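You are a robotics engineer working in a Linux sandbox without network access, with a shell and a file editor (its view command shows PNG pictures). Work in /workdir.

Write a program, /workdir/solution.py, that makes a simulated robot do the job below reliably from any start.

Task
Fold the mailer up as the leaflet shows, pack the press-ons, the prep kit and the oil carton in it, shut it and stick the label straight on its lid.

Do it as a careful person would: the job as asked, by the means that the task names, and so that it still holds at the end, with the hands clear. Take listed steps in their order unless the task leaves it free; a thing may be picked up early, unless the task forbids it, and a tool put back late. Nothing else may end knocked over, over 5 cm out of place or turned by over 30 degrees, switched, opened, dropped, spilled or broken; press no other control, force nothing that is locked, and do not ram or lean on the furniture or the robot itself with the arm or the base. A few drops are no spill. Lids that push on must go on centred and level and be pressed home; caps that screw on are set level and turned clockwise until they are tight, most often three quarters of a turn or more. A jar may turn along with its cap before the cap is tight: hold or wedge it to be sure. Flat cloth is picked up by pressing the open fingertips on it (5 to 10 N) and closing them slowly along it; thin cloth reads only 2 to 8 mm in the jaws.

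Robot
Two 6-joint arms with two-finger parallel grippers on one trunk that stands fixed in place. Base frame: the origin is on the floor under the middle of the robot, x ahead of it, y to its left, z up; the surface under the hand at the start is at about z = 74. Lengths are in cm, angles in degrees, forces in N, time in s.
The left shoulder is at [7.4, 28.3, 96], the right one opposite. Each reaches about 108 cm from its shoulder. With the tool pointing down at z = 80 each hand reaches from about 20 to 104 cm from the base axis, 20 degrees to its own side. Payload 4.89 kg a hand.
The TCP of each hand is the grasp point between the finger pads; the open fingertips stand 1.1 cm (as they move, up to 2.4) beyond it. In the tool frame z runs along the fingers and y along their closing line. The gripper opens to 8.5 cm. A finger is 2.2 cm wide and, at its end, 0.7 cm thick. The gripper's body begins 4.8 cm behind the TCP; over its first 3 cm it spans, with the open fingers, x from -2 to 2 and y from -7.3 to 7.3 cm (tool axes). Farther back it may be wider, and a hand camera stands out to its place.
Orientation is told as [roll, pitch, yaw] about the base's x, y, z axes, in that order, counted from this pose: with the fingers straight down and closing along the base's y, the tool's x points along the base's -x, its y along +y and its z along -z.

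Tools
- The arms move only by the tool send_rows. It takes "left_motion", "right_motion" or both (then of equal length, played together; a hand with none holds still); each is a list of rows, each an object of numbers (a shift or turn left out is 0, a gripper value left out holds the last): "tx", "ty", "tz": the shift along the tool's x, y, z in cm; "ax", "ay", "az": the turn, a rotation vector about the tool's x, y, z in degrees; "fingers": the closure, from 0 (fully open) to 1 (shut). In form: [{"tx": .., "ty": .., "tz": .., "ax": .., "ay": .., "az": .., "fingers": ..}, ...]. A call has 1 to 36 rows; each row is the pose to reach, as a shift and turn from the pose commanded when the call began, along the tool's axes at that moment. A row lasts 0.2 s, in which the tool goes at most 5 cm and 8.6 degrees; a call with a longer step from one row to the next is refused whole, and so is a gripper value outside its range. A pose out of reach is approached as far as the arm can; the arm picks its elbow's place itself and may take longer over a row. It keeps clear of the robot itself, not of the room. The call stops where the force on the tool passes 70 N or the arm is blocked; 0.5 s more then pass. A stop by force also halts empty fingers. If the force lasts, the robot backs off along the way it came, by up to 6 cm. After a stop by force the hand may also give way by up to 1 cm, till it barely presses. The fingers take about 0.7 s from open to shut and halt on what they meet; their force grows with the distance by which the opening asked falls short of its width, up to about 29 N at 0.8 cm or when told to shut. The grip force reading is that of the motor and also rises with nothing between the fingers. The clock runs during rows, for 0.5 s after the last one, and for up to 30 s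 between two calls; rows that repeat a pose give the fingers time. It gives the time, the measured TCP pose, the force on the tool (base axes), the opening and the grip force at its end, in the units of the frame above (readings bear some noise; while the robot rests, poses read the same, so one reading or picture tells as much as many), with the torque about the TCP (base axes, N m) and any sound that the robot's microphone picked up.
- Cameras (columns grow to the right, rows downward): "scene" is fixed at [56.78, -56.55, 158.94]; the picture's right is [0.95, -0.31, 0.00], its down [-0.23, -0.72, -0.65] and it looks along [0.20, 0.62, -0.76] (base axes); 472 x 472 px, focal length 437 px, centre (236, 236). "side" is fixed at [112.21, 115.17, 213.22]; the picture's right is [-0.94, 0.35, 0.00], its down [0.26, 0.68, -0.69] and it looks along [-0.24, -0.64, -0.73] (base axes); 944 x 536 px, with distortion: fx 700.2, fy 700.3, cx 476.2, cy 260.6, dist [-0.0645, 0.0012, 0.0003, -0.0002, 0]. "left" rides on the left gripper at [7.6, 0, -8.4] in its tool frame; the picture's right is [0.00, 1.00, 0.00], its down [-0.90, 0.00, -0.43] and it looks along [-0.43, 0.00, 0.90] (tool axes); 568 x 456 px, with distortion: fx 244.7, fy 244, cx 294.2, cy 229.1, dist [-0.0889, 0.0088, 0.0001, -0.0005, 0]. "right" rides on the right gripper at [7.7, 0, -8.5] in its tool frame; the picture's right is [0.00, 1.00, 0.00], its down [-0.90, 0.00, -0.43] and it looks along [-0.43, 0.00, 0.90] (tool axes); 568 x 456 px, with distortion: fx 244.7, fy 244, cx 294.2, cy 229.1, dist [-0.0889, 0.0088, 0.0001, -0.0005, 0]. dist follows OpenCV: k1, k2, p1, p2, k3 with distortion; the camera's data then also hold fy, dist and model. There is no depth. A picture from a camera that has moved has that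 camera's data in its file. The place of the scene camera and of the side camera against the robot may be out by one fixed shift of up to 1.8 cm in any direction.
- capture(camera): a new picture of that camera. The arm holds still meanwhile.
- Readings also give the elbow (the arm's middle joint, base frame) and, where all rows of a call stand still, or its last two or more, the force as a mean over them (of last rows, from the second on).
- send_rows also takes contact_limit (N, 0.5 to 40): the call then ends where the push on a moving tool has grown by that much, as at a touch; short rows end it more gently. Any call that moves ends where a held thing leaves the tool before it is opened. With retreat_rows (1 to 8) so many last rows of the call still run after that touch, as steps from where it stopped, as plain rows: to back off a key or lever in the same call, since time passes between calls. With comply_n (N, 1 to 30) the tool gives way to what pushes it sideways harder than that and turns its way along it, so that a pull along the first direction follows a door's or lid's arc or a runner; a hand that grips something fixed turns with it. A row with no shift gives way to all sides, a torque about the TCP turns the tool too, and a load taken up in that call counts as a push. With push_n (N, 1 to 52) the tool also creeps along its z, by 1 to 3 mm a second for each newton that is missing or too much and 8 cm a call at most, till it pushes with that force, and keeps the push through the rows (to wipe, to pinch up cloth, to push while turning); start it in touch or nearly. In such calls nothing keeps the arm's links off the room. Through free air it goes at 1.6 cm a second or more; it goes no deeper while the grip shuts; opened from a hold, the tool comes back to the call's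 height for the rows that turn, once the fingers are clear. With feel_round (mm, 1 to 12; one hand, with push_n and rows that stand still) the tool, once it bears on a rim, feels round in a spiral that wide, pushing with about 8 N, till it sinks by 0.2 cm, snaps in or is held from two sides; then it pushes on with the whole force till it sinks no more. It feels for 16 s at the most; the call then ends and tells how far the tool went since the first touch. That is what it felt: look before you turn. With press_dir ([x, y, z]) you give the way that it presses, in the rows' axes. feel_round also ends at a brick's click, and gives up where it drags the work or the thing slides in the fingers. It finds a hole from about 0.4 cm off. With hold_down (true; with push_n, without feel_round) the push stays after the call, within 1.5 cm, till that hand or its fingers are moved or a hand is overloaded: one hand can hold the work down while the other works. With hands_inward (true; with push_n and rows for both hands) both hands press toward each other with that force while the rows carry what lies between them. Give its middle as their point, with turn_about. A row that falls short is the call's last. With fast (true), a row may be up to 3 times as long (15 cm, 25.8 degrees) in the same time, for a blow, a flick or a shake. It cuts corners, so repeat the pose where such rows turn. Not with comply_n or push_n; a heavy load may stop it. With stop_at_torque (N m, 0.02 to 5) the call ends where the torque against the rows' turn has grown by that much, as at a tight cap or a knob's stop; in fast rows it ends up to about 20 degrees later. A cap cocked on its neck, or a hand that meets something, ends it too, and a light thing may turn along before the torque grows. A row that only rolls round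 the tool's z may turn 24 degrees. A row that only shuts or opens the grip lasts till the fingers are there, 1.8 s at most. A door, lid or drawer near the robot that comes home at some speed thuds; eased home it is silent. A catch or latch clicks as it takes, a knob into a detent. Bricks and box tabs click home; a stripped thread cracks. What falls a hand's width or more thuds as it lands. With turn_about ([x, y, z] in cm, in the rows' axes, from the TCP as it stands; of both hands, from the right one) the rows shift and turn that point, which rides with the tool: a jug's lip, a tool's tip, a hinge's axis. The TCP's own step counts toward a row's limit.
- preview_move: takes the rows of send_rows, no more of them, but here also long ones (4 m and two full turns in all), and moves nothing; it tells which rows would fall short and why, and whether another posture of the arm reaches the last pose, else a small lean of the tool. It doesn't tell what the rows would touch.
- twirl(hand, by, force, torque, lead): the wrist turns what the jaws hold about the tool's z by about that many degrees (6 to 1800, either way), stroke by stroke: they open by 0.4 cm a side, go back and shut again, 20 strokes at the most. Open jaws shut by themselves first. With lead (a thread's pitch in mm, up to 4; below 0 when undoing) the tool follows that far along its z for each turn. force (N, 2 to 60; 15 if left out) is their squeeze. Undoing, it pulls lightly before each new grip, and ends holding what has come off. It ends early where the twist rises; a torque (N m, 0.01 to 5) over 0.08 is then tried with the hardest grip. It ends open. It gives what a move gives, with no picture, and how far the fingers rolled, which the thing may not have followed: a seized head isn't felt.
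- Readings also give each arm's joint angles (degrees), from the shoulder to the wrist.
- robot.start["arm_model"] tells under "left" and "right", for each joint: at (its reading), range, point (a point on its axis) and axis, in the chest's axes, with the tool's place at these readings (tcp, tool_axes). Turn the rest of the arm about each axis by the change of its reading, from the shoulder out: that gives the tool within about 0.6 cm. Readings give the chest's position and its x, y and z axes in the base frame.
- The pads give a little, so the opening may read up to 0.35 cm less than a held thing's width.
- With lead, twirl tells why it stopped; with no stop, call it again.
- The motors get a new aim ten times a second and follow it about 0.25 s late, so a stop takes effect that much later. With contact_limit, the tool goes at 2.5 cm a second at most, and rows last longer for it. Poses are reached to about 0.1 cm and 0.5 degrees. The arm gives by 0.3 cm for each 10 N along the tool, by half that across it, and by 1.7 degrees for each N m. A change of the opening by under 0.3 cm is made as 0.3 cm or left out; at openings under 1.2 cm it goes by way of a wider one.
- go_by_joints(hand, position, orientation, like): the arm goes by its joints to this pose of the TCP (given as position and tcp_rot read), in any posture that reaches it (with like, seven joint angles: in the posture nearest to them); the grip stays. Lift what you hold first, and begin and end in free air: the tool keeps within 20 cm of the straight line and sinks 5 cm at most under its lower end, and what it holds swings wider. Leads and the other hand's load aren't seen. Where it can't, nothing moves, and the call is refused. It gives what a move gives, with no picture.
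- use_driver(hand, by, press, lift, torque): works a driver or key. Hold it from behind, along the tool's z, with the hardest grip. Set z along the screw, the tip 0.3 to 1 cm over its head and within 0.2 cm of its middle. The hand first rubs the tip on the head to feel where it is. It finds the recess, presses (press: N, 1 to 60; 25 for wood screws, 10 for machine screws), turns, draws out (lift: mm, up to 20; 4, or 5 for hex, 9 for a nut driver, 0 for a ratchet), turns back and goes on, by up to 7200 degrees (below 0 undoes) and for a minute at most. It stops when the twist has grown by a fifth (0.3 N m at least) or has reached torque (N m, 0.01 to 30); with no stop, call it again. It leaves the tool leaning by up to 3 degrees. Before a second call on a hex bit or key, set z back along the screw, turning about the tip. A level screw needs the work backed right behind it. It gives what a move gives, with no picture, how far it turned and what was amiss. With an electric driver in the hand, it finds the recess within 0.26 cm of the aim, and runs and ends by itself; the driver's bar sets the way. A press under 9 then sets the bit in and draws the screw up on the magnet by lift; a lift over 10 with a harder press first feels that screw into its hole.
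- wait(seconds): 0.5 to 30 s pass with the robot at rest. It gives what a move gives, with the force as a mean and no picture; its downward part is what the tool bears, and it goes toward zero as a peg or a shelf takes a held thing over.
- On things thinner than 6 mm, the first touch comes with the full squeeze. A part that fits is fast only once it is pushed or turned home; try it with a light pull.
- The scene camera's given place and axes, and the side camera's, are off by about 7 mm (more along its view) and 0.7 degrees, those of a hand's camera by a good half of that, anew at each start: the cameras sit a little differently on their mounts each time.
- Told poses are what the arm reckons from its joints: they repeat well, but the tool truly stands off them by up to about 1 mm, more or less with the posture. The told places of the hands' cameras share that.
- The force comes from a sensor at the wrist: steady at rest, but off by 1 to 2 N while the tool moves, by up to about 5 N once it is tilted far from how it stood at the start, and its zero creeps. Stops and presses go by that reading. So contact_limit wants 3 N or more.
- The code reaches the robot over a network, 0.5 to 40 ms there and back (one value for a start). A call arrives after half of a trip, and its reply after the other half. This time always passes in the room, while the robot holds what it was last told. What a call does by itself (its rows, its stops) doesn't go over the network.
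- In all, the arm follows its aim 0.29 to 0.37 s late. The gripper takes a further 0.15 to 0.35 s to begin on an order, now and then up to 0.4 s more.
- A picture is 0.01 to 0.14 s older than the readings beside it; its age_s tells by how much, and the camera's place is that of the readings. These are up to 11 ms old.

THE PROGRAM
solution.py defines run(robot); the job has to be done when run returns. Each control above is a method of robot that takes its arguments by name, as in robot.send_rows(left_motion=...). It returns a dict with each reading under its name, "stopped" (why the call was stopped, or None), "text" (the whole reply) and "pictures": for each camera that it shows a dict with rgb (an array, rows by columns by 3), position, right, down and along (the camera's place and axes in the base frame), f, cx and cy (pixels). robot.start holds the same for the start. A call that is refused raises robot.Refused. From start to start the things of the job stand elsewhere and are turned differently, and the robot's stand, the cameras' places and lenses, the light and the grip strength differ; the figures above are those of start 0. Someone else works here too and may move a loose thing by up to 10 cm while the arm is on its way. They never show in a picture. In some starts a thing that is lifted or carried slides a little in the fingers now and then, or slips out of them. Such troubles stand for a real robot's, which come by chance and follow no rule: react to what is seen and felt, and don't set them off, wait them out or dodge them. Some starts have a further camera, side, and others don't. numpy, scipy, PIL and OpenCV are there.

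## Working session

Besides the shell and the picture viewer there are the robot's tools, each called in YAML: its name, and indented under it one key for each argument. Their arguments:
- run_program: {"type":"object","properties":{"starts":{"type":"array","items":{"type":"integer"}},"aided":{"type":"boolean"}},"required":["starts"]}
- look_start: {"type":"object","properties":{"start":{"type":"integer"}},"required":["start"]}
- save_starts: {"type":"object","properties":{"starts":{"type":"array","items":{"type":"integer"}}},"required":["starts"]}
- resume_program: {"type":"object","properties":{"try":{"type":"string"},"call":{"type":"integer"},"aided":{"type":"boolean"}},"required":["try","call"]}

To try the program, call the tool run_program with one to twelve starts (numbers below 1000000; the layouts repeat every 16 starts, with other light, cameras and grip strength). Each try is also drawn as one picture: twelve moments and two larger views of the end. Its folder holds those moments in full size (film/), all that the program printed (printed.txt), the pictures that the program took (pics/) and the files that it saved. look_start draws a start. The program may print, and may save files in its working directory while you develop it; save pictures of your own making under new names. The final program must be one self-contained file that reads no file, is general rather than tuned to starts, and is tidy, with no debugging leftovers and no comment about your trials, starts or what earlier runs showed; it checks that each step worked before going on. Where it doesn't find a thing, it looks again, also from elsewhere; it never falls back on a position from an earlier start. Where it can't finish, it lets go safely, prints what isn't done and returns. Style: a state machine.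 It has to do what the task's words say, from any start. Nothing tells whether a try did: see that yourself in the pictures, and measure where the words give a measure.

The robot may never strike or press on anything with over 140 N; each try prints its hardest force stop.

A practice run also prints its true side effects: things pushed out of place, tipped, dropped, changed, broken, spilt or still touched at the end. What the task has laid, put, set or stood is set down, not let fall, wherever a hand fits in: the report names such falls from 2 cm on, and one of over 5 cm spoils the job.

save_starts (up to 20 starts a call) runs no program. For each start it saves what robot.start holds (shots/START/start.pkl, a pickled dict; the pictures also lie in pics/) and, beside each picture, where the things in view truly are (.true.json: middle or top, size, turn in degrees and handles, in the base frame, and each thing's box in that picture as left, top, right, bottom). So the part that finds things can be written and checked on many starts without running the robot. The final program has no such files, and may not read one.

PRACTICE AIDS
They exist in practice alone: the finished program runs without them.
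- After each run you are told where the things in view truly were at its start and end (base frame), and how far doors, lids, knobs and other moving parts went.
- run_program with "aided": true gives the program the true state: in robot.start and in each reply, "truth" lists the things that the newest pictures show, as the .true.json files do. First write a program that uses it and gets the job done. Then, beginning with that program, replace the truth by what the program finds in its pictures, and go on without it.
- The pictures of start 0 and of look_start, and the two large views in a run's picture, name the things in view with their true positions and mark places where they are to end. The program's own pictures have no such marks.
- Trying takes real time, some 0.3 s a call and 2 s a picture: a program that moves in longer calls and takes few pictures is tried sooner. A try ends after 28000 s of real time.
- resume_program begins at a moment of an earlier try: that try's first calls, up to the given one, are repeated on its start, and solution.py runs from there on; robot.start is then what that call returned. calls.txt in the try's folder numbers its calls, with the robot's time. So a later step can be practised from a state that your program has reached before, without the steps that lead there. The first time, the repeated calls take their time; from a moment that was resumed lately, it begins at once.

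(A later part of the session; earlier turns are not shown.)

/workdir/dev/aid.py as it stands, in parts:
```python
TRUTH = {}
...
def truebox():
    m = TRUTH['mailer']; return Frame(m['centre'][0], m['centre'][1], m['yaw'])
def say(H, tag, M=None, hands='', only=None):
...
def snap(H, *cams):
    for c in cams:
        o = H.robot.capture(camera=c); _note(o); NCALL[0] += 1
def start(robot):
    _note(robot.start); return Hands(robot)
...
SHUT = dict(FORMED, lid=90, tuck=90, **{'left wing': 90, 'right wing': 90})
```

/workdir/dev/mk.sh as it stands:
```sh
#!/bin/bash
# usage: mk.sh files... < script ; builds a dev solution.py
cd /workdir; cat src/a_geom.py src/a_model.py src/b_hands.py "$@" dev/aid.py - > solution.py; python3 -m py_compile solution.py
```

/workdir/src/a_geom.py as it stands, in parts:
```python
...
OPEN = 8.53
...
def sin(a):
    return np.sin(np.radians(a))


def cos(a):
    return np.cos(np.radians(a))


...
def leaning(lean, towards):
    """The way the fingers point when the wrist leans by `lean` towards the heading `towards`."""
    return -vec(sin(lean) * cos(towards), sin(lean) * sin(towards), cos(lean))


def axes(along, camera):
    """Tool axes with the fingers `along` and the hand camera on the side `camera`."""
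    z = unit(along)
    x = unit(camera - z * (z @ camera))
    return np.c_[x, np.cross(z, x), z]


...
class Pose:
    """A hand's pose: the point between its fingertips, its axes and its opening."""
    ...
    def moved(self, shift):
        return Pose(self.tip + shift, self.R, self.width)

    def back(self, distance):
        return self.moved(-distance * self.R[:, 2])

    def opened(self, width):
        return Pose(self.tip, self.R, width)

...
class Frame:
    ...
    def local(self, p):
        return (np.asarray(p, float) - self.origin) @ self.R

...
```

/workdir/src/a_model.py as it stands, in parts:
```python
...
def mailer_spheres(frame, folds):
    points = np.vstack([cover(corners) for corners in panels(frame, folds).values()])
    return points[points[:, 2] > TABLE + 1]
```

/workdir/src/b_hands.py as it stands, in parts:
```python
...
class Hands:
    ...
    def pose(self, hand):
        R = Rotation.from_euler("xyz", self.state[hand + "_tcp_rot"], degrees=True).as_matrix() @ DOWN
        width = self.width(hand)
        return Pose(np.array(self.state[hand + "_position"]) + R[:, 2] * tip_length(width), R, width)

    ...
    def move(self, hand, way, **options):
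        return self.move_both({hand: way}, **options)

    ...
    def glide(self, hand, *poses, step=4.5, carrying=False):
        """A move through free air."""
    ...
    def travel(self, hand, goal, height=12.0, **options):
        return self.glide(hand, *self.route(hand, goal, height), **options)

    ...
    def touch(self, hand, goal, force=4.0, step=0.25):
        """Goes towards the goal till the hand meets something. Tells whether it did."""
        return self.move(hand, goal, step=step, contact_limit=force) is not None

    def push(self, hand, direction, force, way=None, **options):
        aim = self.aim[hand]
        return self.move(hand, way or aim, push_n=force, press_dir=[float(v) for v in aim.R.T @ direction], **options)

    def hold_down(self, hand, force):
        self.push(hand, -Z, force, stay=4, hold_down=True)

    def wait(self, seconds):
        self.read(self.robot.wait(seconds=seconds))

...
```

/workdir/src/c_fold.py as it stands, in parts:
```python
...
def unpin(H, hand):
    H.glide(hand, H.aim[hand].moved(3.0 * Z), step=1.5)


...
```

```bash
cd /workdir && ls runs/034_start6/pics | tail -12 | grep png; python3 - <<'E'
import cv2, glob, numpy as np
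fs = sorted(glob.glob('/workdir/runs/034_start6/pics/*.png'))[-6:]
ims=[]
for f in fs:
    im=cv2.imread(f)
    if 'left' in f: im=cv2.resize(im[80:310,170:430],None,fx=1.6,fy=1.6)
    else: im=cv2.resize(im,(416,368))
    ims.append(cv2.resize(im,(416,368)))
cv2.imwrite('/workdir/v/m.png',np.vstack([np.hstack(ims[:3]),np.hstack(ims[3:])]))
E
```

```text
250_left.png
252_left.png
255_left.png
257_left.png
259_left.png
260_right.png
```

View /workdir/v/m.png

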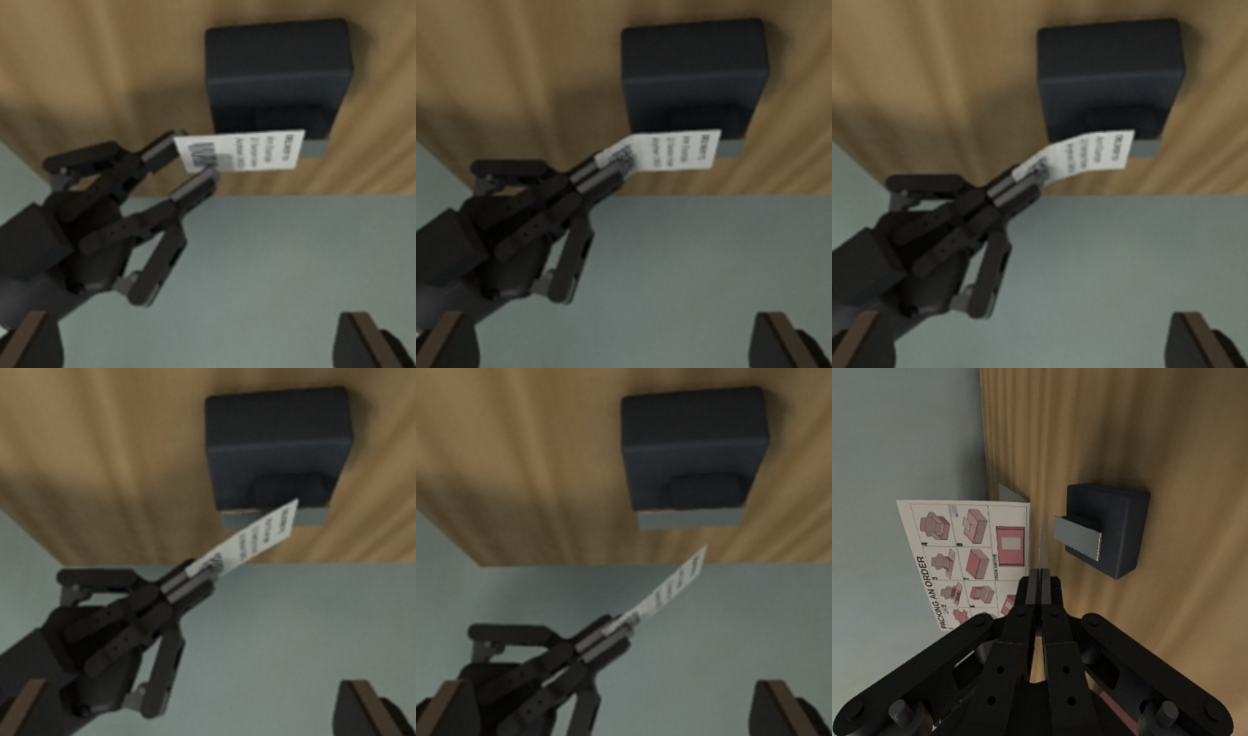

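```bash
cd /workdir && dev/mk.sh src/c_fold.py src/d_pack.py src/e_shut.py <<'E'
def run(robot):
    H = start(robot); box = truebox(); H.obstacles['mailer'] = mailer_spheres(box, SHUT)
    H.aim['right'] = H.aim['right'].opened(0)
    R = axes(leaning(55, -90), X); x = 2.5
    def lb(t):
        l = TRUTH['label']; say(H, t, box, 'lr', 'lid'); print('    ', np.round(box.local(l['centre']), 2), l['yaw'], l['tilt'], l['foot_top_z'])
    RL = axes(leaning(40, 180), Z)
    H.travel('left', box.pose(Pose([-14, 3, 18], RL, 0)), 16)
    H.travel('right', box.pose(Pose([x, -0.95, 12.5], R, 0)), 15); snap(H, 'scene'); lb('above')
    for a in (40, 30, 18, 8):
        H.move('right', box.pose(Pose([x, 4.35 - 6.9 * cos(a), 6.72 + 6.9 * sin(a)], R, 0)), step=0.3); lb(a)
    snap(H, 'left')
    def dab(y): return box.pose(Pose([x + 0.84, y, 6.75 + 0.71], RL, 0))
    H.move('left', [dab(2.8).moved(2 * Z), dab(2.8).moved(0.6 * Z)]); H.touch('left', dab(2.8).moved(-0.6 * Z)); H.hold_down('left', 8); lb('held')
    p = H.aim['right']; up = R[:, 1] * np.sign(R[2, 1])
    H.move('right', [Pose(p.tip + w / 2 * box.R @ up, p.R, w) for w in (0.7, 1.4, 2.0)], stay=4); lb('open')
    for d in (1, 1, 1, 2):
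        H.move('right', H.aim['right'].moved(-d * box.R[:, 1]), step=0.25); lb('back')
    H.glide('right', H.aim['right'].back(6))
    unpin(H, 'left'); snap(H, 'left')
    for y in (1.0, -1.0, -3.0):
        H.move('left', [dab(y).moved(2 * Z), dab(y).moved(0.8 * Z)]); H.touch('left', dab(y).moved(-0.8 * Z)); H.push('left', -Z, 8, stay=3); unpin(H, 'left'); lb(y)
    H.glide('left', H.aim['left'].back(10)); H.wait(3); lb('end')
    H.travel('left', box.pose(Pose([0, 5, 18], axes(-Z, -Y), OPEN))); snap(H, 'left')
E
```

```text
(no output)
```

resume_program:
  try: "034_start6"
  call: 206
  aided: true

```text
start 6: the program crashed; ended at 522 s after 0 calls; force stops 0; side effects: order label is still touched; picture: runs/035_start6/film.png
truly, at the start (base frame, cm): mailer middle [60.0, -4.8, 74.1], turned -90.0 degrees; press-ons middle [89.5, 20.9, 74.8], turned -73.0 degrees; mailer inside top [60.4, -4.8, 74.3], turned -90.0 degrees; prep kit middle [70.0, 26.8, 74.8], turned -135.0 degrees; oil carton middle [57.3, 30.6, 74.9], turned 19.0 degrees; label middle [70.9, -39.2, 81.5], turned -85.0 degrees; mailer right back ear middle [69.1, -16.4, 74.1], turned to 0.0 degrees (shut 90.0, open 0.0); label feeder middle [73.7, -39.0, 77.7], turned -85.0 degrees; mailer right inner wall middle [60.0, -24.5, 74.1], turned to 0.0 degrees (shut 90.0, open 0.0); mailer right wall top middle [60.0, -21.0, 74.1], turned to 0.0 degrees (shut 90.0, open 0.0); mailer right outer wall middle [60.0, -17.4, 74.1], turned to -0.0 degrees (shut 90.0, open 0.0); mailer right lid wing middle [78.2, -15.4, 74.1], turned to 0.0 degrees (shut 90.0, open 0.0); mailer left inner wall middle [60.0, 14.9, 74.1], turned to 0.0 degrees (shut 90.0, open 0.0);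 mailer back wall middle [69.2, -4.8, 74.1], turned to -0.0 degrees (shut 90.0, open 0.0); mailer right front ear middle [51.0, -16.4, 74.1], turned to -0.0 degrees (shut 90.0, open 0.0); mailer left wall top middle [60.0, 11.4, 74.1], turned to 0.0 degrees (shut 90.0, open 0.0)
truly, at the end (base frame, cm): label middle [70.8, -39.3, 87.3], turned -85.0 degrees; label feeder middle [73.7, -39.0, 77.7], turned -85.0 degrees; mailer right wall top middle [59.5, -14.3, 80.6], turned to 93.3 degrees (shut 90.0, open 0.0); mailer right outer wall middle [59.5, -14.6, 77.4], turned to 89.6 degrees (shut 90.0, open 0.0); mailer right inner wall middle [59.5, -13.9, 77.4], turned to 86.0 degrees (shut 90.0, open 0.0); mailer lid middle [59.9, -5.3, 80.4], turned to 91.2 degrees (shut 90.0, open 0.0); mailer back wall middle [65.7, -5.5, 77.4], turned to 91.1 degrees (shut 90.0, open 0.0); mailer tuck flap middle [54.2, -5.0, 77.3], turned to 88.4 degrees (shut 90.0, open 0.0); mailer front wall middle [53.9, -5.0, 77.4], turned to 89.2 degrees (shut 90.0, open 0.0); mailer left wall top middle [60.2, 3.8, 80.6], turned to 90.7 degrees (shut 90.0, open 0.0); mailer left lid wing middle [60.2, 2.9, 78.0], turned to 89.8 degrees (shut 90.0, open 0.0); mailer left inner wall middle [60.2, 3.4, 77.4], turned to 88.7 degrees (shut 90.0, open 0.0); mailer left outer wall middle [60.2, 4.1, 77.4], turned to 89.6 degrees (shut 90.0, open 0.0); mailer left front ear middle [56.9, 3.9, 77.3], turned to 89.5 degrees (shut 90.0, open 0.0); packing leaflet middle [105.7, -15.5, 87.3], turned -93.0 degrees
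truly, parts that move: mailer right back ear turns from 90 (shut) to 0 (open) degrees: 0 at the start, 0 to 0 on the way, 0 at the end; mailer right inner wall turns from 90 (shut) to 0 (open) degrees: 0 at the start, 0 to 86 on the way, 86 at the end; mailer right wall top turns from 90 (shut) to 0 (open) degrees: 0 at the start, 0 to 93.3 on the way, 93.3 at the end; mailer right outer wall turns from 90 (shut) to 0 (open) degrees: -0 at the start, -0 to 89.6 on the way, 89.6 at the end; mailer right lid wing turns from 90 (shut) to 0 (open) degrees: 0 at the start, 0 to 91.2 on the way, 91.2 at the end; mailer left inner wall turns from 90 (shut) to 0 (open) degrees: 0 at the start, 0 to 88.7 on the way, 88.7 at the end; mailer back wall turns from 90 (shut) to 0 (open) degrees: -0 at the start, -0 to 91.1 on the way, 91.1 at the end; mailer right front ear turns from 90 (shut) to 0 (open) degrees: -0 at the start, -0 to -0 on the way, -0 at the end
Traceback (most recent call last):
  File "solution.py", line 785, in run
    H = start(robot); box = truebox(); H.obstacles['mailer'] = mailer_spheres(box, SHUT)
                            ~~~~~~~^^
  File "solution.py", line 746, in truebox
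    m = TRUTH['mailer']; return Frame(m['centre'][0], m['centre'][1], m['yaw'])
        ~~~~~^^^^^^^^^^
KeyError: 'mailer'
```

resume_program:
  try: "034_start6"
  call: 205
  aided: true

```text
start 6: the program crashed; ended at 522 s after 0 calls; force stops 0; side effects: order label is still touched; picture: runs/036_start6/film.png
truly, at the start (base frame, cm): mailer middle [60.0, -4.8, 74.1], turned -90.0 degrees; press-ons middle [89.5, 20.9, 74.8], turned -73.0 degrees; mailer inside top [60.4, -4.8, 74.3], turned -90.0 degrees; prep kit middle [70.0, 26.8, 74.8], turned -135.0 degrees; oil carton middle [57.3, 30.6, 74.9], turned 19.0 degrees; label middle [70.9, -39.2, 81.5], turned -85.0 degrees; mailer right back ear middle [69.1, -16.4, 74.1], turned to 0.0 degrees (shut 90.0, open 0.0); label feeder middle [73.7, -39.0, 77.7], turned -85.0 degrees; mailer right inner wall middle [60.0, -24.5, 74.1], turned to 0.0 degrees (shut 90.0, open 0.0); mailer right wall top middle [60.0, -21.0, 74.1], turned to 0.0 degrees (shut 90.0, open 0.0); mailer right outer wall middle [60.0, -17.4, 74.1], turned to -0.0 degrees (shut 90.0, open 0.0); mailer right lid wing middle [78.2, -15.4, 74.1], turned to 0.0 degrees (shut 90.0, open 0.0); mailer left inner wall middle [60.0, 14.9, 74.1], turned to 0.0 degrees (shut 90.0, open 0.0); mailer back wall middle [69.2, -4.8, 74.1], turned to -0.0 degrees (shut 90.0, open 0.0); mailer right front ear middle [51.0, -16.4, 74.1], turned to -0.0 degrees (shut 90.0, open 0.0); mailer left wall top middle [60.0, 11.4, 74.1], turned to 0.0 degrees (shut 90.0, open 0.0)
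truly, at the end (base frame, cm): label middle [70.8, -39.3, 87.3], turned -85.0 degrees; label feeder middle [73.7, -39.0, 77.7], turned -85.0 degrees; mailer right wall top middle [59.5, -14.3, 80.6], turned to 93.3 degrees (shut 90.0, open 0.0); mailer right outer wall middle [59.5, -14.6, 77.4], turned to 89.6 degrees (shut 90.0, open 0.0); mailer right inner wall middle [59.5, -13.9, 77.4], turned to 86.0 degrees (shut 90.0, open 0.0); mailer lid middle [59.9, -5.3, 80.4], turned to 91.2 degrees (shut 90.0, open 0.0); mailer back wall middle [65.7, -5.5, 77.4], turned to 91.1 degrees (shut 90.0, open 0.0); mailer front wall middle [53.9, -5.0, 77.4], turned to 89.2 degrees (shut 90.0, open 0.0); mailer left wall top middle [60.2, 3.8, 80.6], turned to 90.7 degrees (shut 90.0, open 0.0); mailer left lid wing middle [60.2, 2.9, 78.0], turned to 89.8 degrees (shut 90.0, open 0.0); mailer left outer wall middle [60.2, 4.1, 77.4], turned to 89.6 degrees (shut 90.0, open 0.0); packing leaflet middle [105.7, -15.5, 87.3], turned -93.0 degrees
truly, parts that move: mailer right back ear turns from 90 (shut) to 0 (open) degrees: 0 at the start, 0 to 0 on the way, 0 at the end; mailer right inner wall turns from 90 (shut) to 0 (open) degrees: 0 at the start, 0 to 86 on the way, 86 at the end; mailer right wall top turns from 90 (shut) to 0 (open) degrees: 0 at the start, 0 to 93.3 on the way, 93.3 at the end; mailer right outer wall turns from 90 (shut) to 0 (open) degrees: -0 at the start, -0 to 89.6 on the way, 89.6 at the end; mailer right lid wing turns from 90 (shut) to 0 (open) degrees: 0 at the start, 0 to 91.2 on the way, 91.2 at the end; mailer left inner wall turns from 90 (shut) to 0 (open) degrees: 0 at the start, 0 to 88.7 on the way, 88.7 at the end; mailer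 back wall turns from 90 (shut) to 0 (open) degrees: -0 at the start, -0 to 91.1 on the way, 91.1 at the end; mailer right front ear turns from 90 (shut) to 0 (open) degrees: -0 at the start, -0 to -0 on the way, -0 at the end
Traceback (most recent call last):
  File "solution.py", line 785, in run
    H = start(robot); box = truebox(); H.obstacles['mailer'] = mailer_spheres(box, SHUT)
                            ~~~~~~~^^
  File "solution.py", line 746, in truebox
    m = TRUTH['mailer']; return Frame(m['centre'][0], m['centre'][1], m['yaw'])
        ~~~~~^^^^^^^^^^
KeyError: 'mailer'
```

```bash
cd /workdir && ls && ls src dev runs | head -100 && cat dev/mk.sh dev/aid.py
```

```text
__pycache__
dev
pics
runs
shots
solution.py
src
start0
v
dev:
aid.py
base0.py
kin.py
lib0.py
mk.sh
mont.py
vis0.py

runs:
002_start0
003_start6
004_start6
005_start6
006_start6
007_start6
008_start6
009_start6
010_start6
011_start6
012_start6
013_start6
014_start6
015_start6
016_start6
017_start6
018_start6
019_start6
020_start6
021_start6
022_start6
023_start6
024_start6
025_start6
026_start6
027_start6
028_start6
029_start6
030_start6
031_start6
032_start6
033_start6
034_start6
035_start6
036_start6

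src:
a_geom.py
a_model.py
b_hands.py
c_fold.py
d_pack.py
e_shut.py
#!/bin/bash
# usage: mk.sh files... < script ; builds a dev solution.py
cd /workdir; cat src/a_geom.py src/a_model.py src/b_hands.py "$@" dev/aid.py - > solution.py; python3 -m py_compile solution.py


TRUTH = {}
def _note(o):
    t = o.get('truth')
    if t:
        t = t['things'] if isinstance(t, dict) else t
        for x in TRUTH.values(): x['fresh'] = False
        for x in t: TRUTH[x['name']] = dict(x, fresh=True)
_read = Hands.read
def _rd(self, reply):
    _note(reply)
    if reply.get('stopped') and 'changed by' not in reply['stopped']: print('   STOP', reply['stopped'][8:130])
    NCALL[0] += 1
    return _read(self, reply)
Hands.read = _rd
NCALL = [0]
def short(n):
    n = n.split()[1:]
    return n[0] if len(n) == 1 else ''.join(w[0] for w in n)
def ang(n): return next(x['now'] for x in TRUTH.values() if 'now' in x and short(x['name']) == n)
def truebox():
    m = TRUTH['mailer']; return Frame(m['centre'][0], m['centre'][1], m['yaw'])
def say(H, tag, M=None, hands='', only=None):
    out = f"[{tag}] c{NCALL[0]} t={H.state['clock']:.0f} "
    for h in [h for h in SIDE if h[0] in hands]:
        tip, F = H.pose(h).tip, H.force(h)
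        if M: tip, F = M.local(tip), F @ M.R
        out += f"{h[0].upper()}{np.round(tip, 2).tolist()} F{np.round(F, 1).tolist()} w{H.width(h):.2f} ".replace(', ', ',')
    m = TRUTH['mailer']
    a = [f"{short(x['name'])}={x['now']:.0f}" for x in TRUTH.values() if 'now' in x and x['fresh'] and (short(x['name']) in only.split() if only else abs(x['now']) > 1.5)]
    print(out + f"| {m['centre']} {m['yaw']:.0f} t{m['tilt']} | " + ' '.join(sorted(a)))
def snap(H, *cams):
    for c in cams:
        o = H.robot.capture(camera=c); _note(o); NCALL[0] += 1
def start(robot):
    _note(robot.start); return Hands(robot)
_keys = set()
def _rd2(self, reply):
    t = reply.get('text', '')
    m = re.search(r"[^.\n]*(click|thud|crack|microphone|sound)[^.\n]*", t)
    if m: print('   SOUND', m.group(0)[-90:])
    return _rd(self, reply)
Hands.read = _rd2
FORMED = {'front': 90, 'back': 90, **{f'{s} {p}': 90 for s in SIDE for p in ('front ear', 'back ear', 'outer', 'top', 'inner')}}
def lookat(H, hand, target, eye):
    d = unit(vec(*target) - vec(*eye)); side = unit(np.cross(d, Z)) if abs(d[2]) < 0.99 else Y
    best = None
    for s in (1, -1):
        right = s * side; down = np.cross(d, right)
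        R = np.c_[right, down, d] @ np.array([[0, 1, 0], [-0.9, 0, -0.43], [-0.43, 0, 0.9]])
        u, _, vt = np.linalg.svd(R); R = u @ vt
        tcp = vec(*eye) - R @ vec(7.6, 0, -8.4)
        p = Pose(tcp + R[:, 2] * tip_length(OPEN), R, OPEN)
        m = reach_margin(hand, p) + (p.tip[2] - eye[2])
        if best is None or m > best[0]: best = m, p
    H.travel(hand, best[1], 16)
def lab(t=''):
    x = TRUTH['label']; print('   label', t, x['centre'], x['yaw'], x['tilt'], x['size'], x['foot_top_z'], TRUTH['label feeder']['centre'])
SHUT = dict(FORMED, lid=90, tuck=90, **{'left wing': 90, 'right wing': 90})
```

```bash
cd /workdir && cat src/a_geom.py src/a_model.py
```

```text
"""Fold a mailer box, pack it, shut it and label it, with two arms and their cameras."""
import re

import numpy as np
import cv2
from scipy.optimize import least_squares
from scipy.spatial.transform import Rotation

# ---------------------------------------------------------------- geometry

TABLE = 74.0
OPEN = 8.53
SIDE = {"left": 1, "right": -1}
OTHER = {"left": "right", "right": "left"}
X, Y, Z = np.eye(3)
DOWN = np.diag([-1.0, 1.0, -1.0])


def vec(*values):
    return np.array(values, float)


def unit(v):
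    return np.asarray(v, float) / np.linalg.norm(v)


def sin(a):
    return np.sin(np.radians(a))


def cos(a):
    return np.cos(np.radians(a))


def wrap(a, period=360.0):
    return (a + period / 2) % period - period / 2


def rot(rotvec):
    """Rotation matrix of a rotation vector in degrees."""
    return cv2.Rodrigues(np.radians(np.asarray(rotvec, float)))[0]


def rotvec(R):
    return np.degrees(Rotation.from_matrix(R).as_rotvec())


def heading(v):
    return float(np.degrees(np.arctan2(v[1], v[0])))


def leaning(lean, towards):
    """The way the fingers point when the wrist leans by `lean` towards the heading `towards`."""
    return -vec(sin(lean) * cos(towards), sin(lean) * sin(towards), cos(lean))


def axes(along, camera):
    """Tool axes with the fingers `along` and the hand camera on the side `camera`."""
    z = unit(along)
    x = unit(camera - z * (z @ camera))
    return np.c_[x, np.cross(z, x), z]


def tip_length(width):
    """How far the fingertips stand beyond the TCP at this opening."""
    return np.sqrt(5.75 ** 2 - (3.7 - (OPEN - width) / 2) ** 2) - 3.3


class Pose:
    """A hand's pose: the point between its fingertips, its axes and its opening."""

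    def __init__(self, tip, R, width=0.0):
        self.tip, self.R, self.width = np.array(tip, float), R, float(width)

    @property
    def tcp(self):
        return self.tip - self.R[:, 2] * tip_length(self.width)

    def moved(self, shift):
        return Pose(self.tip + shift, self.R, self.width)

    def back(self, distance):
        return self.moved(-distance * self.R[:, 2])

    def opened(self, width):
        return Pose(self.tip, self.R, width)

    def turned(self, turn, about):
        Q = rot(turn)
        return Pose(about + Q @ (self.tip - about), Q @ self.R, self.width)

    def reach(self, direction):
        """How far the shut fingertips stand out from their middle in this direction."""
        return 1.1 * abs(self.R[:, 0] @ direction) + 0.75 * abs(self.R[:, 1] @ direction)


class Frame:
    """A place and a turn on the table; z counts from the table top."""

    def __init__(self, x, y, yaw):
        self.origin, self.yaw, self.R = vec(x, y, TABLE), float(yaw), rot(yaw * Z)

    def point(self, p):
        return self.origin + np.asarray(p, float) @ self.R.T

    def local(self, p):
        return (np.asarray(p, float) - self.origin) @ self.R

    def pose(self, local):
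        return Pose(self.point(local.tip), self.R @ local.R, local.width)


# ---------------------------------------------------------------- arm model

UPPER_ARM, FOREARM, WRIST_OFFSET, WRIST, TOOL = 42.5, 39.2, 13.4, 10.0, 24.2


def solve_arm(hand, pose):
    """Joint angles and the shoulder, elbow and wrist points for a pose, or None out of reach."""
    s = SIDE[hand]
    base, z = vec(6, 42 * s, 96), pose.R[:, 2]
    wrist = pose.tcp - TOOL * z - base
    radius = np.hypot(wrist[0], wrist[1])
    if radius < WRIST_OFFSET + 5:
        return None
    pan = np.arctan2(wrist[1], wrist[0]) + s * np.arcsin(WRIST_OFFSET / radius)
    ahead = vec(np.cos(pan), np.sin(pan), 0)
    across = s * vec(ahead[1], -ahead[0], 0)
    link = s * np.cross(across, z)
    if np.linalg.norm(link) < 0.2:
        return None
    link = unit(link)
    end = wrist - WRIST * link
    x, y = end @ ahead, end[2]
    bend = (x * x + y * y - UPPER_ARM ** 2 - FOREARM ** 2) / (2 * UPPER_ARM * FOREARM)
    if abs(bend) > 1:
        return None
    q3 = np.arccos(bend)
    q2 = np.arctan2(x, y) - np.arctan2(FOREARM * np.sin(q3), UPPER_ARM + FOREARM * bend)
    q4 = q2 + q3 + np.arctan2(link[2], link @ ahead)
    q6 = -s * np.arctan2(link @ pose.R[:, 1], -link @ pose.R[:, 0])
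    joints = np.degrees([-s * pan, q2, q3, q4, np.arccos(z @ across), q6])
    elbow = base + UPPER_ARM * (np.sin(q2) * ahead + np.cos(q2) * Z)
    return joints, (base, elbow, base + end - WRIST_OFFSET * across, base + end, base + wrist)


def reach_margin(hand, pose):
    """Degrees left to the nearest joint limit; negative where the pose can't be taken."""
    arm = solve_arm(hand, pose)
    if arm is None:
        return -90.0
    q = arm[0]
    return min(q[2] - 12, 155 - q[2], q[3] + 60, 265 - q[3], q[4] - 15, 165 - q[4], 172 - abs(q[5]))


def spheres(hand, pose):
    """Rows of x, y, z, radius that cover a hand and its arm."""
    finger = pose.width / 2
    tool = vec([0, finger + 0.3, 0.6, 1.2], [0, -finger - 0.3, 0.6, 1.2], [0, finger + 1.2, -2.4, 1.8],
               [0, -finger - 1.2, -2.4, 1.8], [0, 4.6, -6.5, 2.3], [0, -4.6, -6.5, 2.3], [0, 0, -7, 3.0],
               [0, 0, -11, 4.2], [-4.2, 0, -9.7, 2.4], [8.4, 0, -9.4, 2.3], [5.3, 0, -11, 1.5], [0, 0, -17, 4.4])
    tool[:, :3] = pose.tcp + tool[:, :3] @ pose.R.T
    arm = solve_arm(hand, pose)
    if arm is None:
        return tool
    _, elbow, first, second, third = arm[1]
    links = [elbow + u * (first - elbow) for u in np.linspace(0, 1, 7)] + [second, third]
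    return np.vstack([tool, np.c_[links, np.full(len(links), 6.0)]])


def gap(a, b):
    """The least distance between two sets of spheres."""
    if not len(a) or not len(b):
        return np.inf
    return float((np.linalg.norm(a[:, None, :3] - b[None, :, :3], axis=2) - a[:, None, 3] - b[None, :, 3]).min())


def blend(a, b, u):
    return Pose(a.tip + u * (b.tip - a.tip), a.R @ rot(u * rotvec(a.R.T @ b.R)), a.width + u * (b.width - a.width))


def sweep(hand, a, b):
    """Poses along the straight line from a to b, rolling the way round that the wrist's range allows."""
    za, zb = a.R[:, 2], b.R[:, 2]
    cross = np.cross(za, zb)
    swing = np.degrees(np.arctan2(np.linalg.norm(cross), za @ zb)) * cross / max(np.linalg.norm(cross), 1e-9)
    short = rotvec((rot(swing) @ a.R).T @ b.R)[2]
    ways = []
    for roll in (short, short - 360 * np.sign(short)):
        n = 1 + int(max(np.linalg.norm(b.tip - a.tip) / 4.2, np.hypot(np.linalg.norm(swing), roll) / 7.8))
        way = [Pose(a.tip + u * (b.tip - a.tip), rot(u * swing) @ a.R @ rot(u * roll * Z),
                    a.width + u * (b.width - a.width)) for u in np.arange(1, n + 1) / n]
        rolls = [arm[0][5] for arm in (solve_arm(hand, p) for p in [a] + way) if arm]
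        if len(rolls) < 2 or np.abs(np.diff(rolls)).max() < 180:
            return way
        ways.append(way)
    return ways[0]


# ---------------------------------------------------------------- the mailer's shape
# Its frame: x to the right, y to the back, the origin under the middle of its floor.

BOARD = 0.3
FLOOR_X, FLOOR_Y = 9.33, 5.87
WALL, LID, TUCK = 6.5, 11.47, 5.95
EAR_X, WING_X = 9.0, 8.2
LID_Y = FLOOR_Y + WALL
TUCK_Y = LID_Y + LID


def oblong(x0, x1, y0, y1):
    return [(x0, y0), (x1, y0), (x1, y1), (x0, y1)]


def cut_blank():
    """Each panel's parent, a point on its crease, the way it reaches from there, and its flat outline."""
    tuck = [(7.7, TUCK_Y), (7.7, 27.7), (7.1, 29.1), (5.6, TUCK_Y + TUCK)]
    blank = {"floor": (None, (0, 0), Y, oblong(-FLOOR_X, FLOOR_X, -FLOOR_Y, FLOOR_Y)),
             "front": ("floor", (0, -FLOOR_Y), -Y, oblong(-EAR_X, EAR_X, -LID_Y, -FLOOR_Y)),
             "back": ("floor", (0, FLOOR_Y), Y, oblong(-EAR_X, EAR_X, FLOOR_Y, LID_Y)),
             "lid": ("back", (0, LID_Y), Y, oblong(-WING_X, WING_X, LID_Y, TUCK_Y)),
             "tuck": ("lid", (0, TUCK_Y), Y, tuck + [(-x, y) for x, y in tuck[::-1]])}
    ear = [(EAR_X, 6.15), (14.1, 6.15), (14.5, 6.5), (14.5, 10.55), (12, 11.95), (EAR_X, 12.15)]
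    wing = [(WING_X, 12.65), (9.5, 13.05), (11, 14), (12.5, 15.7), (13.75, 17.7), (13.75, 21.3), (WING_X, 23.3)]
    for side, s in (("left", -1), ("right", 1)):
        parts = {"front ear": ("front", EAR_X, [(x, -y) for x, y in ear]), "back ear": ("back", EAR_X, ear),
                 "wing": ("lid", WING_X, wing), "outer": ("floor", FLOOR_X, oblong(FLOOR_X, 15.84, -6.05, 6.05)),
                 "top": (side + " outer", 15.84, oblong(15.84, 16.51, -5.85, 5.85)),
                 "inner": (side + " top", 16.51, [(16.51, -5.65), (22.85, -5.35), (22.85, 5.35), (16.51, 5.65)])}
        for name, (parent, x, outline) in parts.items():
            blank[f"{side} {name}"] = (parent, (s * x, 0), s * X, [(s * x, y) for x, y in outline])
    return blank


BLANK = cut_blank()


def fold(folds):
    """Each panel's turn and shift in the mailer's frame, with the creases at these angles."""
    placed = {}
    for name, (parent, crease, away, _) in BLANK.items():
        R, shift = placed.get(parent, (np.eye(3), np.zeros(3)))
        turn, at = rot(folds.get(name, 0.0) * np.cross(away, Z)), vec(*crease, BOARD / 2)
        placed[name] = R @ turn, shift + R @ (at - turn @ at)
    return placed


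def panels(frame, folds, height=BOARD / 2):
    """Each panel's corners in the base frame, at this height within the board."""
    return {name: frame.point(np.c_[BLANK[name][3], np.full(len(BLANK[name][3]), height)] @ R.T + shift)
            for name, (R, shift) in fold(folds).items()}


def cover(corners, spacing=2.0, radius=0.5):
    """Spheres spread over a convex panel."""
    middle, points = corners.mean(0), []
    for a, b in zip(corners, np.roll(corners, -1, 0)):
        rim = np.linspace(a, b, 2 + int(np.linalg.norm(b - a) / spacing))[:-1]
        points += [middle + u * (rim - middle) for u in (1.0, 0.7, 0.35)]
    points = np.vstack(points + [middle])
    return np.c_[points, np.full(len(points), radius)]


def mailer_spheres(frame, folds):
    points = np.vstack([cover(corners) for corners in panels(frame, folds).values()])
    return points[points[:, 2] > TABLE + 1]
```

```bash
cd /workdir && cat src/b_hands.py
```

```text
# ---------------------------------------------------------------- moving the hands

class Failure(Exception):
    """A step could not be done."""


class Hands:
    """Both arms: keeps the poses last asked for and the latest readings."""

    def __init__(self, robot):
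        self.robot, self.state = robot, robot.start
        self.aim = {hand: self.pose(hand) for hand in SIDE}
        self.load = {hand: None for hand in SIDE}
        self.obstacles = {}

    def read(self, reply):
        self.state = reply
        return reply

    def width(self, hand):
        return float(np.clip(self.state[hand + "_width"], 0, OPEN))

    def force(self, hand):
        return np.array(self.state[hand + "_ft_force"], float)

    def pose(self, hand):
        R = Rotation.from_euler("xyz", self.state[hand + "_tcp_rot"], degrees=True).as_matrix() @ DOWN
        width = self.width(hand)
        return Pose(np.array(self.state[hand + "_position"]) + R[:, 2] * tip_length(width), R, width)

    def settle(self, hand):
        """Takes the measured pose as the one asked for."""
        now, width = self.pose(hand), self.aim[hand].width
        self.aim[hand] = Pose(now.tcp + now.R[:, 2] * tip_length(width), now.R, width)

    def move(self, hand, way, **options):
        return self.move_both({hand: way}, **options)

    def move_both(self, ways, step=3.0, turn=7.8, stay=0, carrying=False, **options):
        """Goes through the poses, at most `step` cm and `turn` degrees a row. Tells why it stopped, or None."""
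        ways = {hand: [way] if isinstance(way, Pose) else list(way) for hand, way in ways.items()}
        rows = {hand: [] for hand in ways}
        last = {hand: self.aim[hand] for hand in ways}
        for i in range(max(map(len, ways.values()))):
            goal = {hand: way[min(i, len(way) - 1)] for hand, way in ways.items()}
            n = max(1, *(int(np.ceil(max(np.linalg.norm(goal[h].tcp - last[h].tcp) / step,
                                         np.linalg.norm(rotvec(last[h].R.T @ goal[h].R)) / turn) - 1e-6))
                         for h in ways))
            for hand in ways:
                rows[hand] += [blend(last[hand], goal[hand], j / n) for j in range(1, n + 1)]
            last = goal
        for hand in ways:
            rows[hand] += rows[hand][-1:] * stay
        done, total = 0, max(map(len, rows.values()))
        while done < total:
            part = {hand: rows[hand][done:done + 36] for hand in ways}
            motions = {hand + "_motion": [self._row(hand, p) for p in part[hand]] for hand in ways}
            stopped = self.read(self.robot.send_rows(**motions, **options))["stopped"]
            row = re.search(r"in row (\d+)", stopped or "")
            count = int(row.group(1)) if row else min(36, total - done)
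            for hand in ways:
                self.aim[hand] = part[hand][min(count, len(part[hand])) - 1]
                if stopped or "push_n" in options:
                    self.settle(hand)
            if stopped and (carrying or "left the tool" not in stopped):
                return stopped
            done += count
            if stopped and done < total:
                rest = {hand: rows[hand][done:] for hand in ways}
                return self.move_both(rest, step, turn, **options)
        return None

    def _row(self, hand, pose):
        start = self.aim[hand]
        values = [*start.R.T @ (pose.tcp - start.tcp), *rotvec(start.R.T @ pose.R), np.clip(1 - pose.width / OPEN, 0, 1)]
        return dict(zip(("tx", "ty", "tz", "ax", "ay", "az", "fingers"), map(float, values)))

    def glide(self, hand, *poses, step=4.5, carrying=False):
        """A move through free air."""
        way, last = [], self.aim[hand]
        for pose in poses:
            way += sweep(hand, last, pose)
            last = pose
        stopped = self.move(hand, way, step=step, carrying=carrying)
        self.settle(hand)
        return stopped

    def clearance(self, hand, pose, obstacles):
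        body = spheres(hand, pose)
        if self.load[hand] is not None:
            load = self.load[hand]
            body = np.vstack([body, np.c_[pose.tip + load[:, :3] @ pose.R.T, load[:, 3]]])
        return gap(body, obstacles)

    def surroundings(self, hand):
        return np.vstack([spheres(OTHER[hand], self.aim[OTHER[hand]]), *self.obstacles.values()])

    def route(self, hand, goal, height):
        """The lowest and shortest way to the goal, by way of `height` over the table, that keeps clear of all."""
        now, around = self.aim[hand], self.surroundings(hand)
        wanted = min(2.0, self.clearance(hand, now, around) - 0.3, self.clearance(hand, goal, around) - 0.3)
        best = None
        for top in TABLE + vec(height, *(h for h in (14, 20, 29, 36) if h > height)):
            a, b = (p.moved(Z * max(0, top - p.tip[2])) for p in (now, goal))
            turning = [a] + sweep(hand, a, b)
            half = turning[len(turning) // 2]
            near = min(a.tip[0], b.tip[0]) - 10
            corners = [[], [(b.tip[0], a.tip[1])], [(a.tip[0], b.tip[1])], [(near, a.tip[1]), (near, b.tip[1])]]
            for via, R in [(via, R) for via in corners for R in ((half.R, b.R, a.R) if via else (a.R,))]:
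                stops = [now, a] + [Pose([x, y, half.tip[2]], R, b.width) for x, y in via] + [b, goal]
                way = [p for first, second in zip(stops, stops[1:]) for p in sweep(hand, first, second)]
                score = min(min(self.clearance(hand, p, around) - wanted, reach_margin(hand, p) / 4 + 2) for p in way)
                if score >= 0:
                    return stops[1:]
                if best is None or score > best[0]:
                    best = score, stops[1:]
        return best[1]

    def travel(self, hand, goal, height=12.0, **options):
        return self.glide(hand, *self.route(hand, goal, height), **options)

    def grip(self, hand, width):
        """Opens or shuts the fingers, keeping their tips at the same depth."""
        goal = self.aim[hand].opened(width)
        n = 1 + int(abs(width - self.aim[hand].width) / 1.5)
        self.move(hand, [blend(self.aim[hand], goal, j / n) for j in range(1, n + 1)], stay=3)
        return self.width(hand)

    def touch(self, hand, goal, force=4.0, step=0.25):
        """Goes towards the goal till the hand meets something. Tells whether it did."""
        return self.move(hand, goal, step=step, contact_limit=force) is not None

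    def push(self, hand, direction, force, way=None, **options):
        aim = self.aim[hand]
        return self.move(hand, way or aim, push_n=force, press_dir=[float(v) for v in aim.R.T @ direction], **options)

    def hold_down(self, hand, force):
        self.push(hand, -Z, force, stay=4, hold_down=True)

    def wait(self, seconds):
        self.read(self.robot.wait(seconds=seconds))

    def picture(self, camera):
        return self.robot.capture(camera=camera)["pictures"][camera]
```

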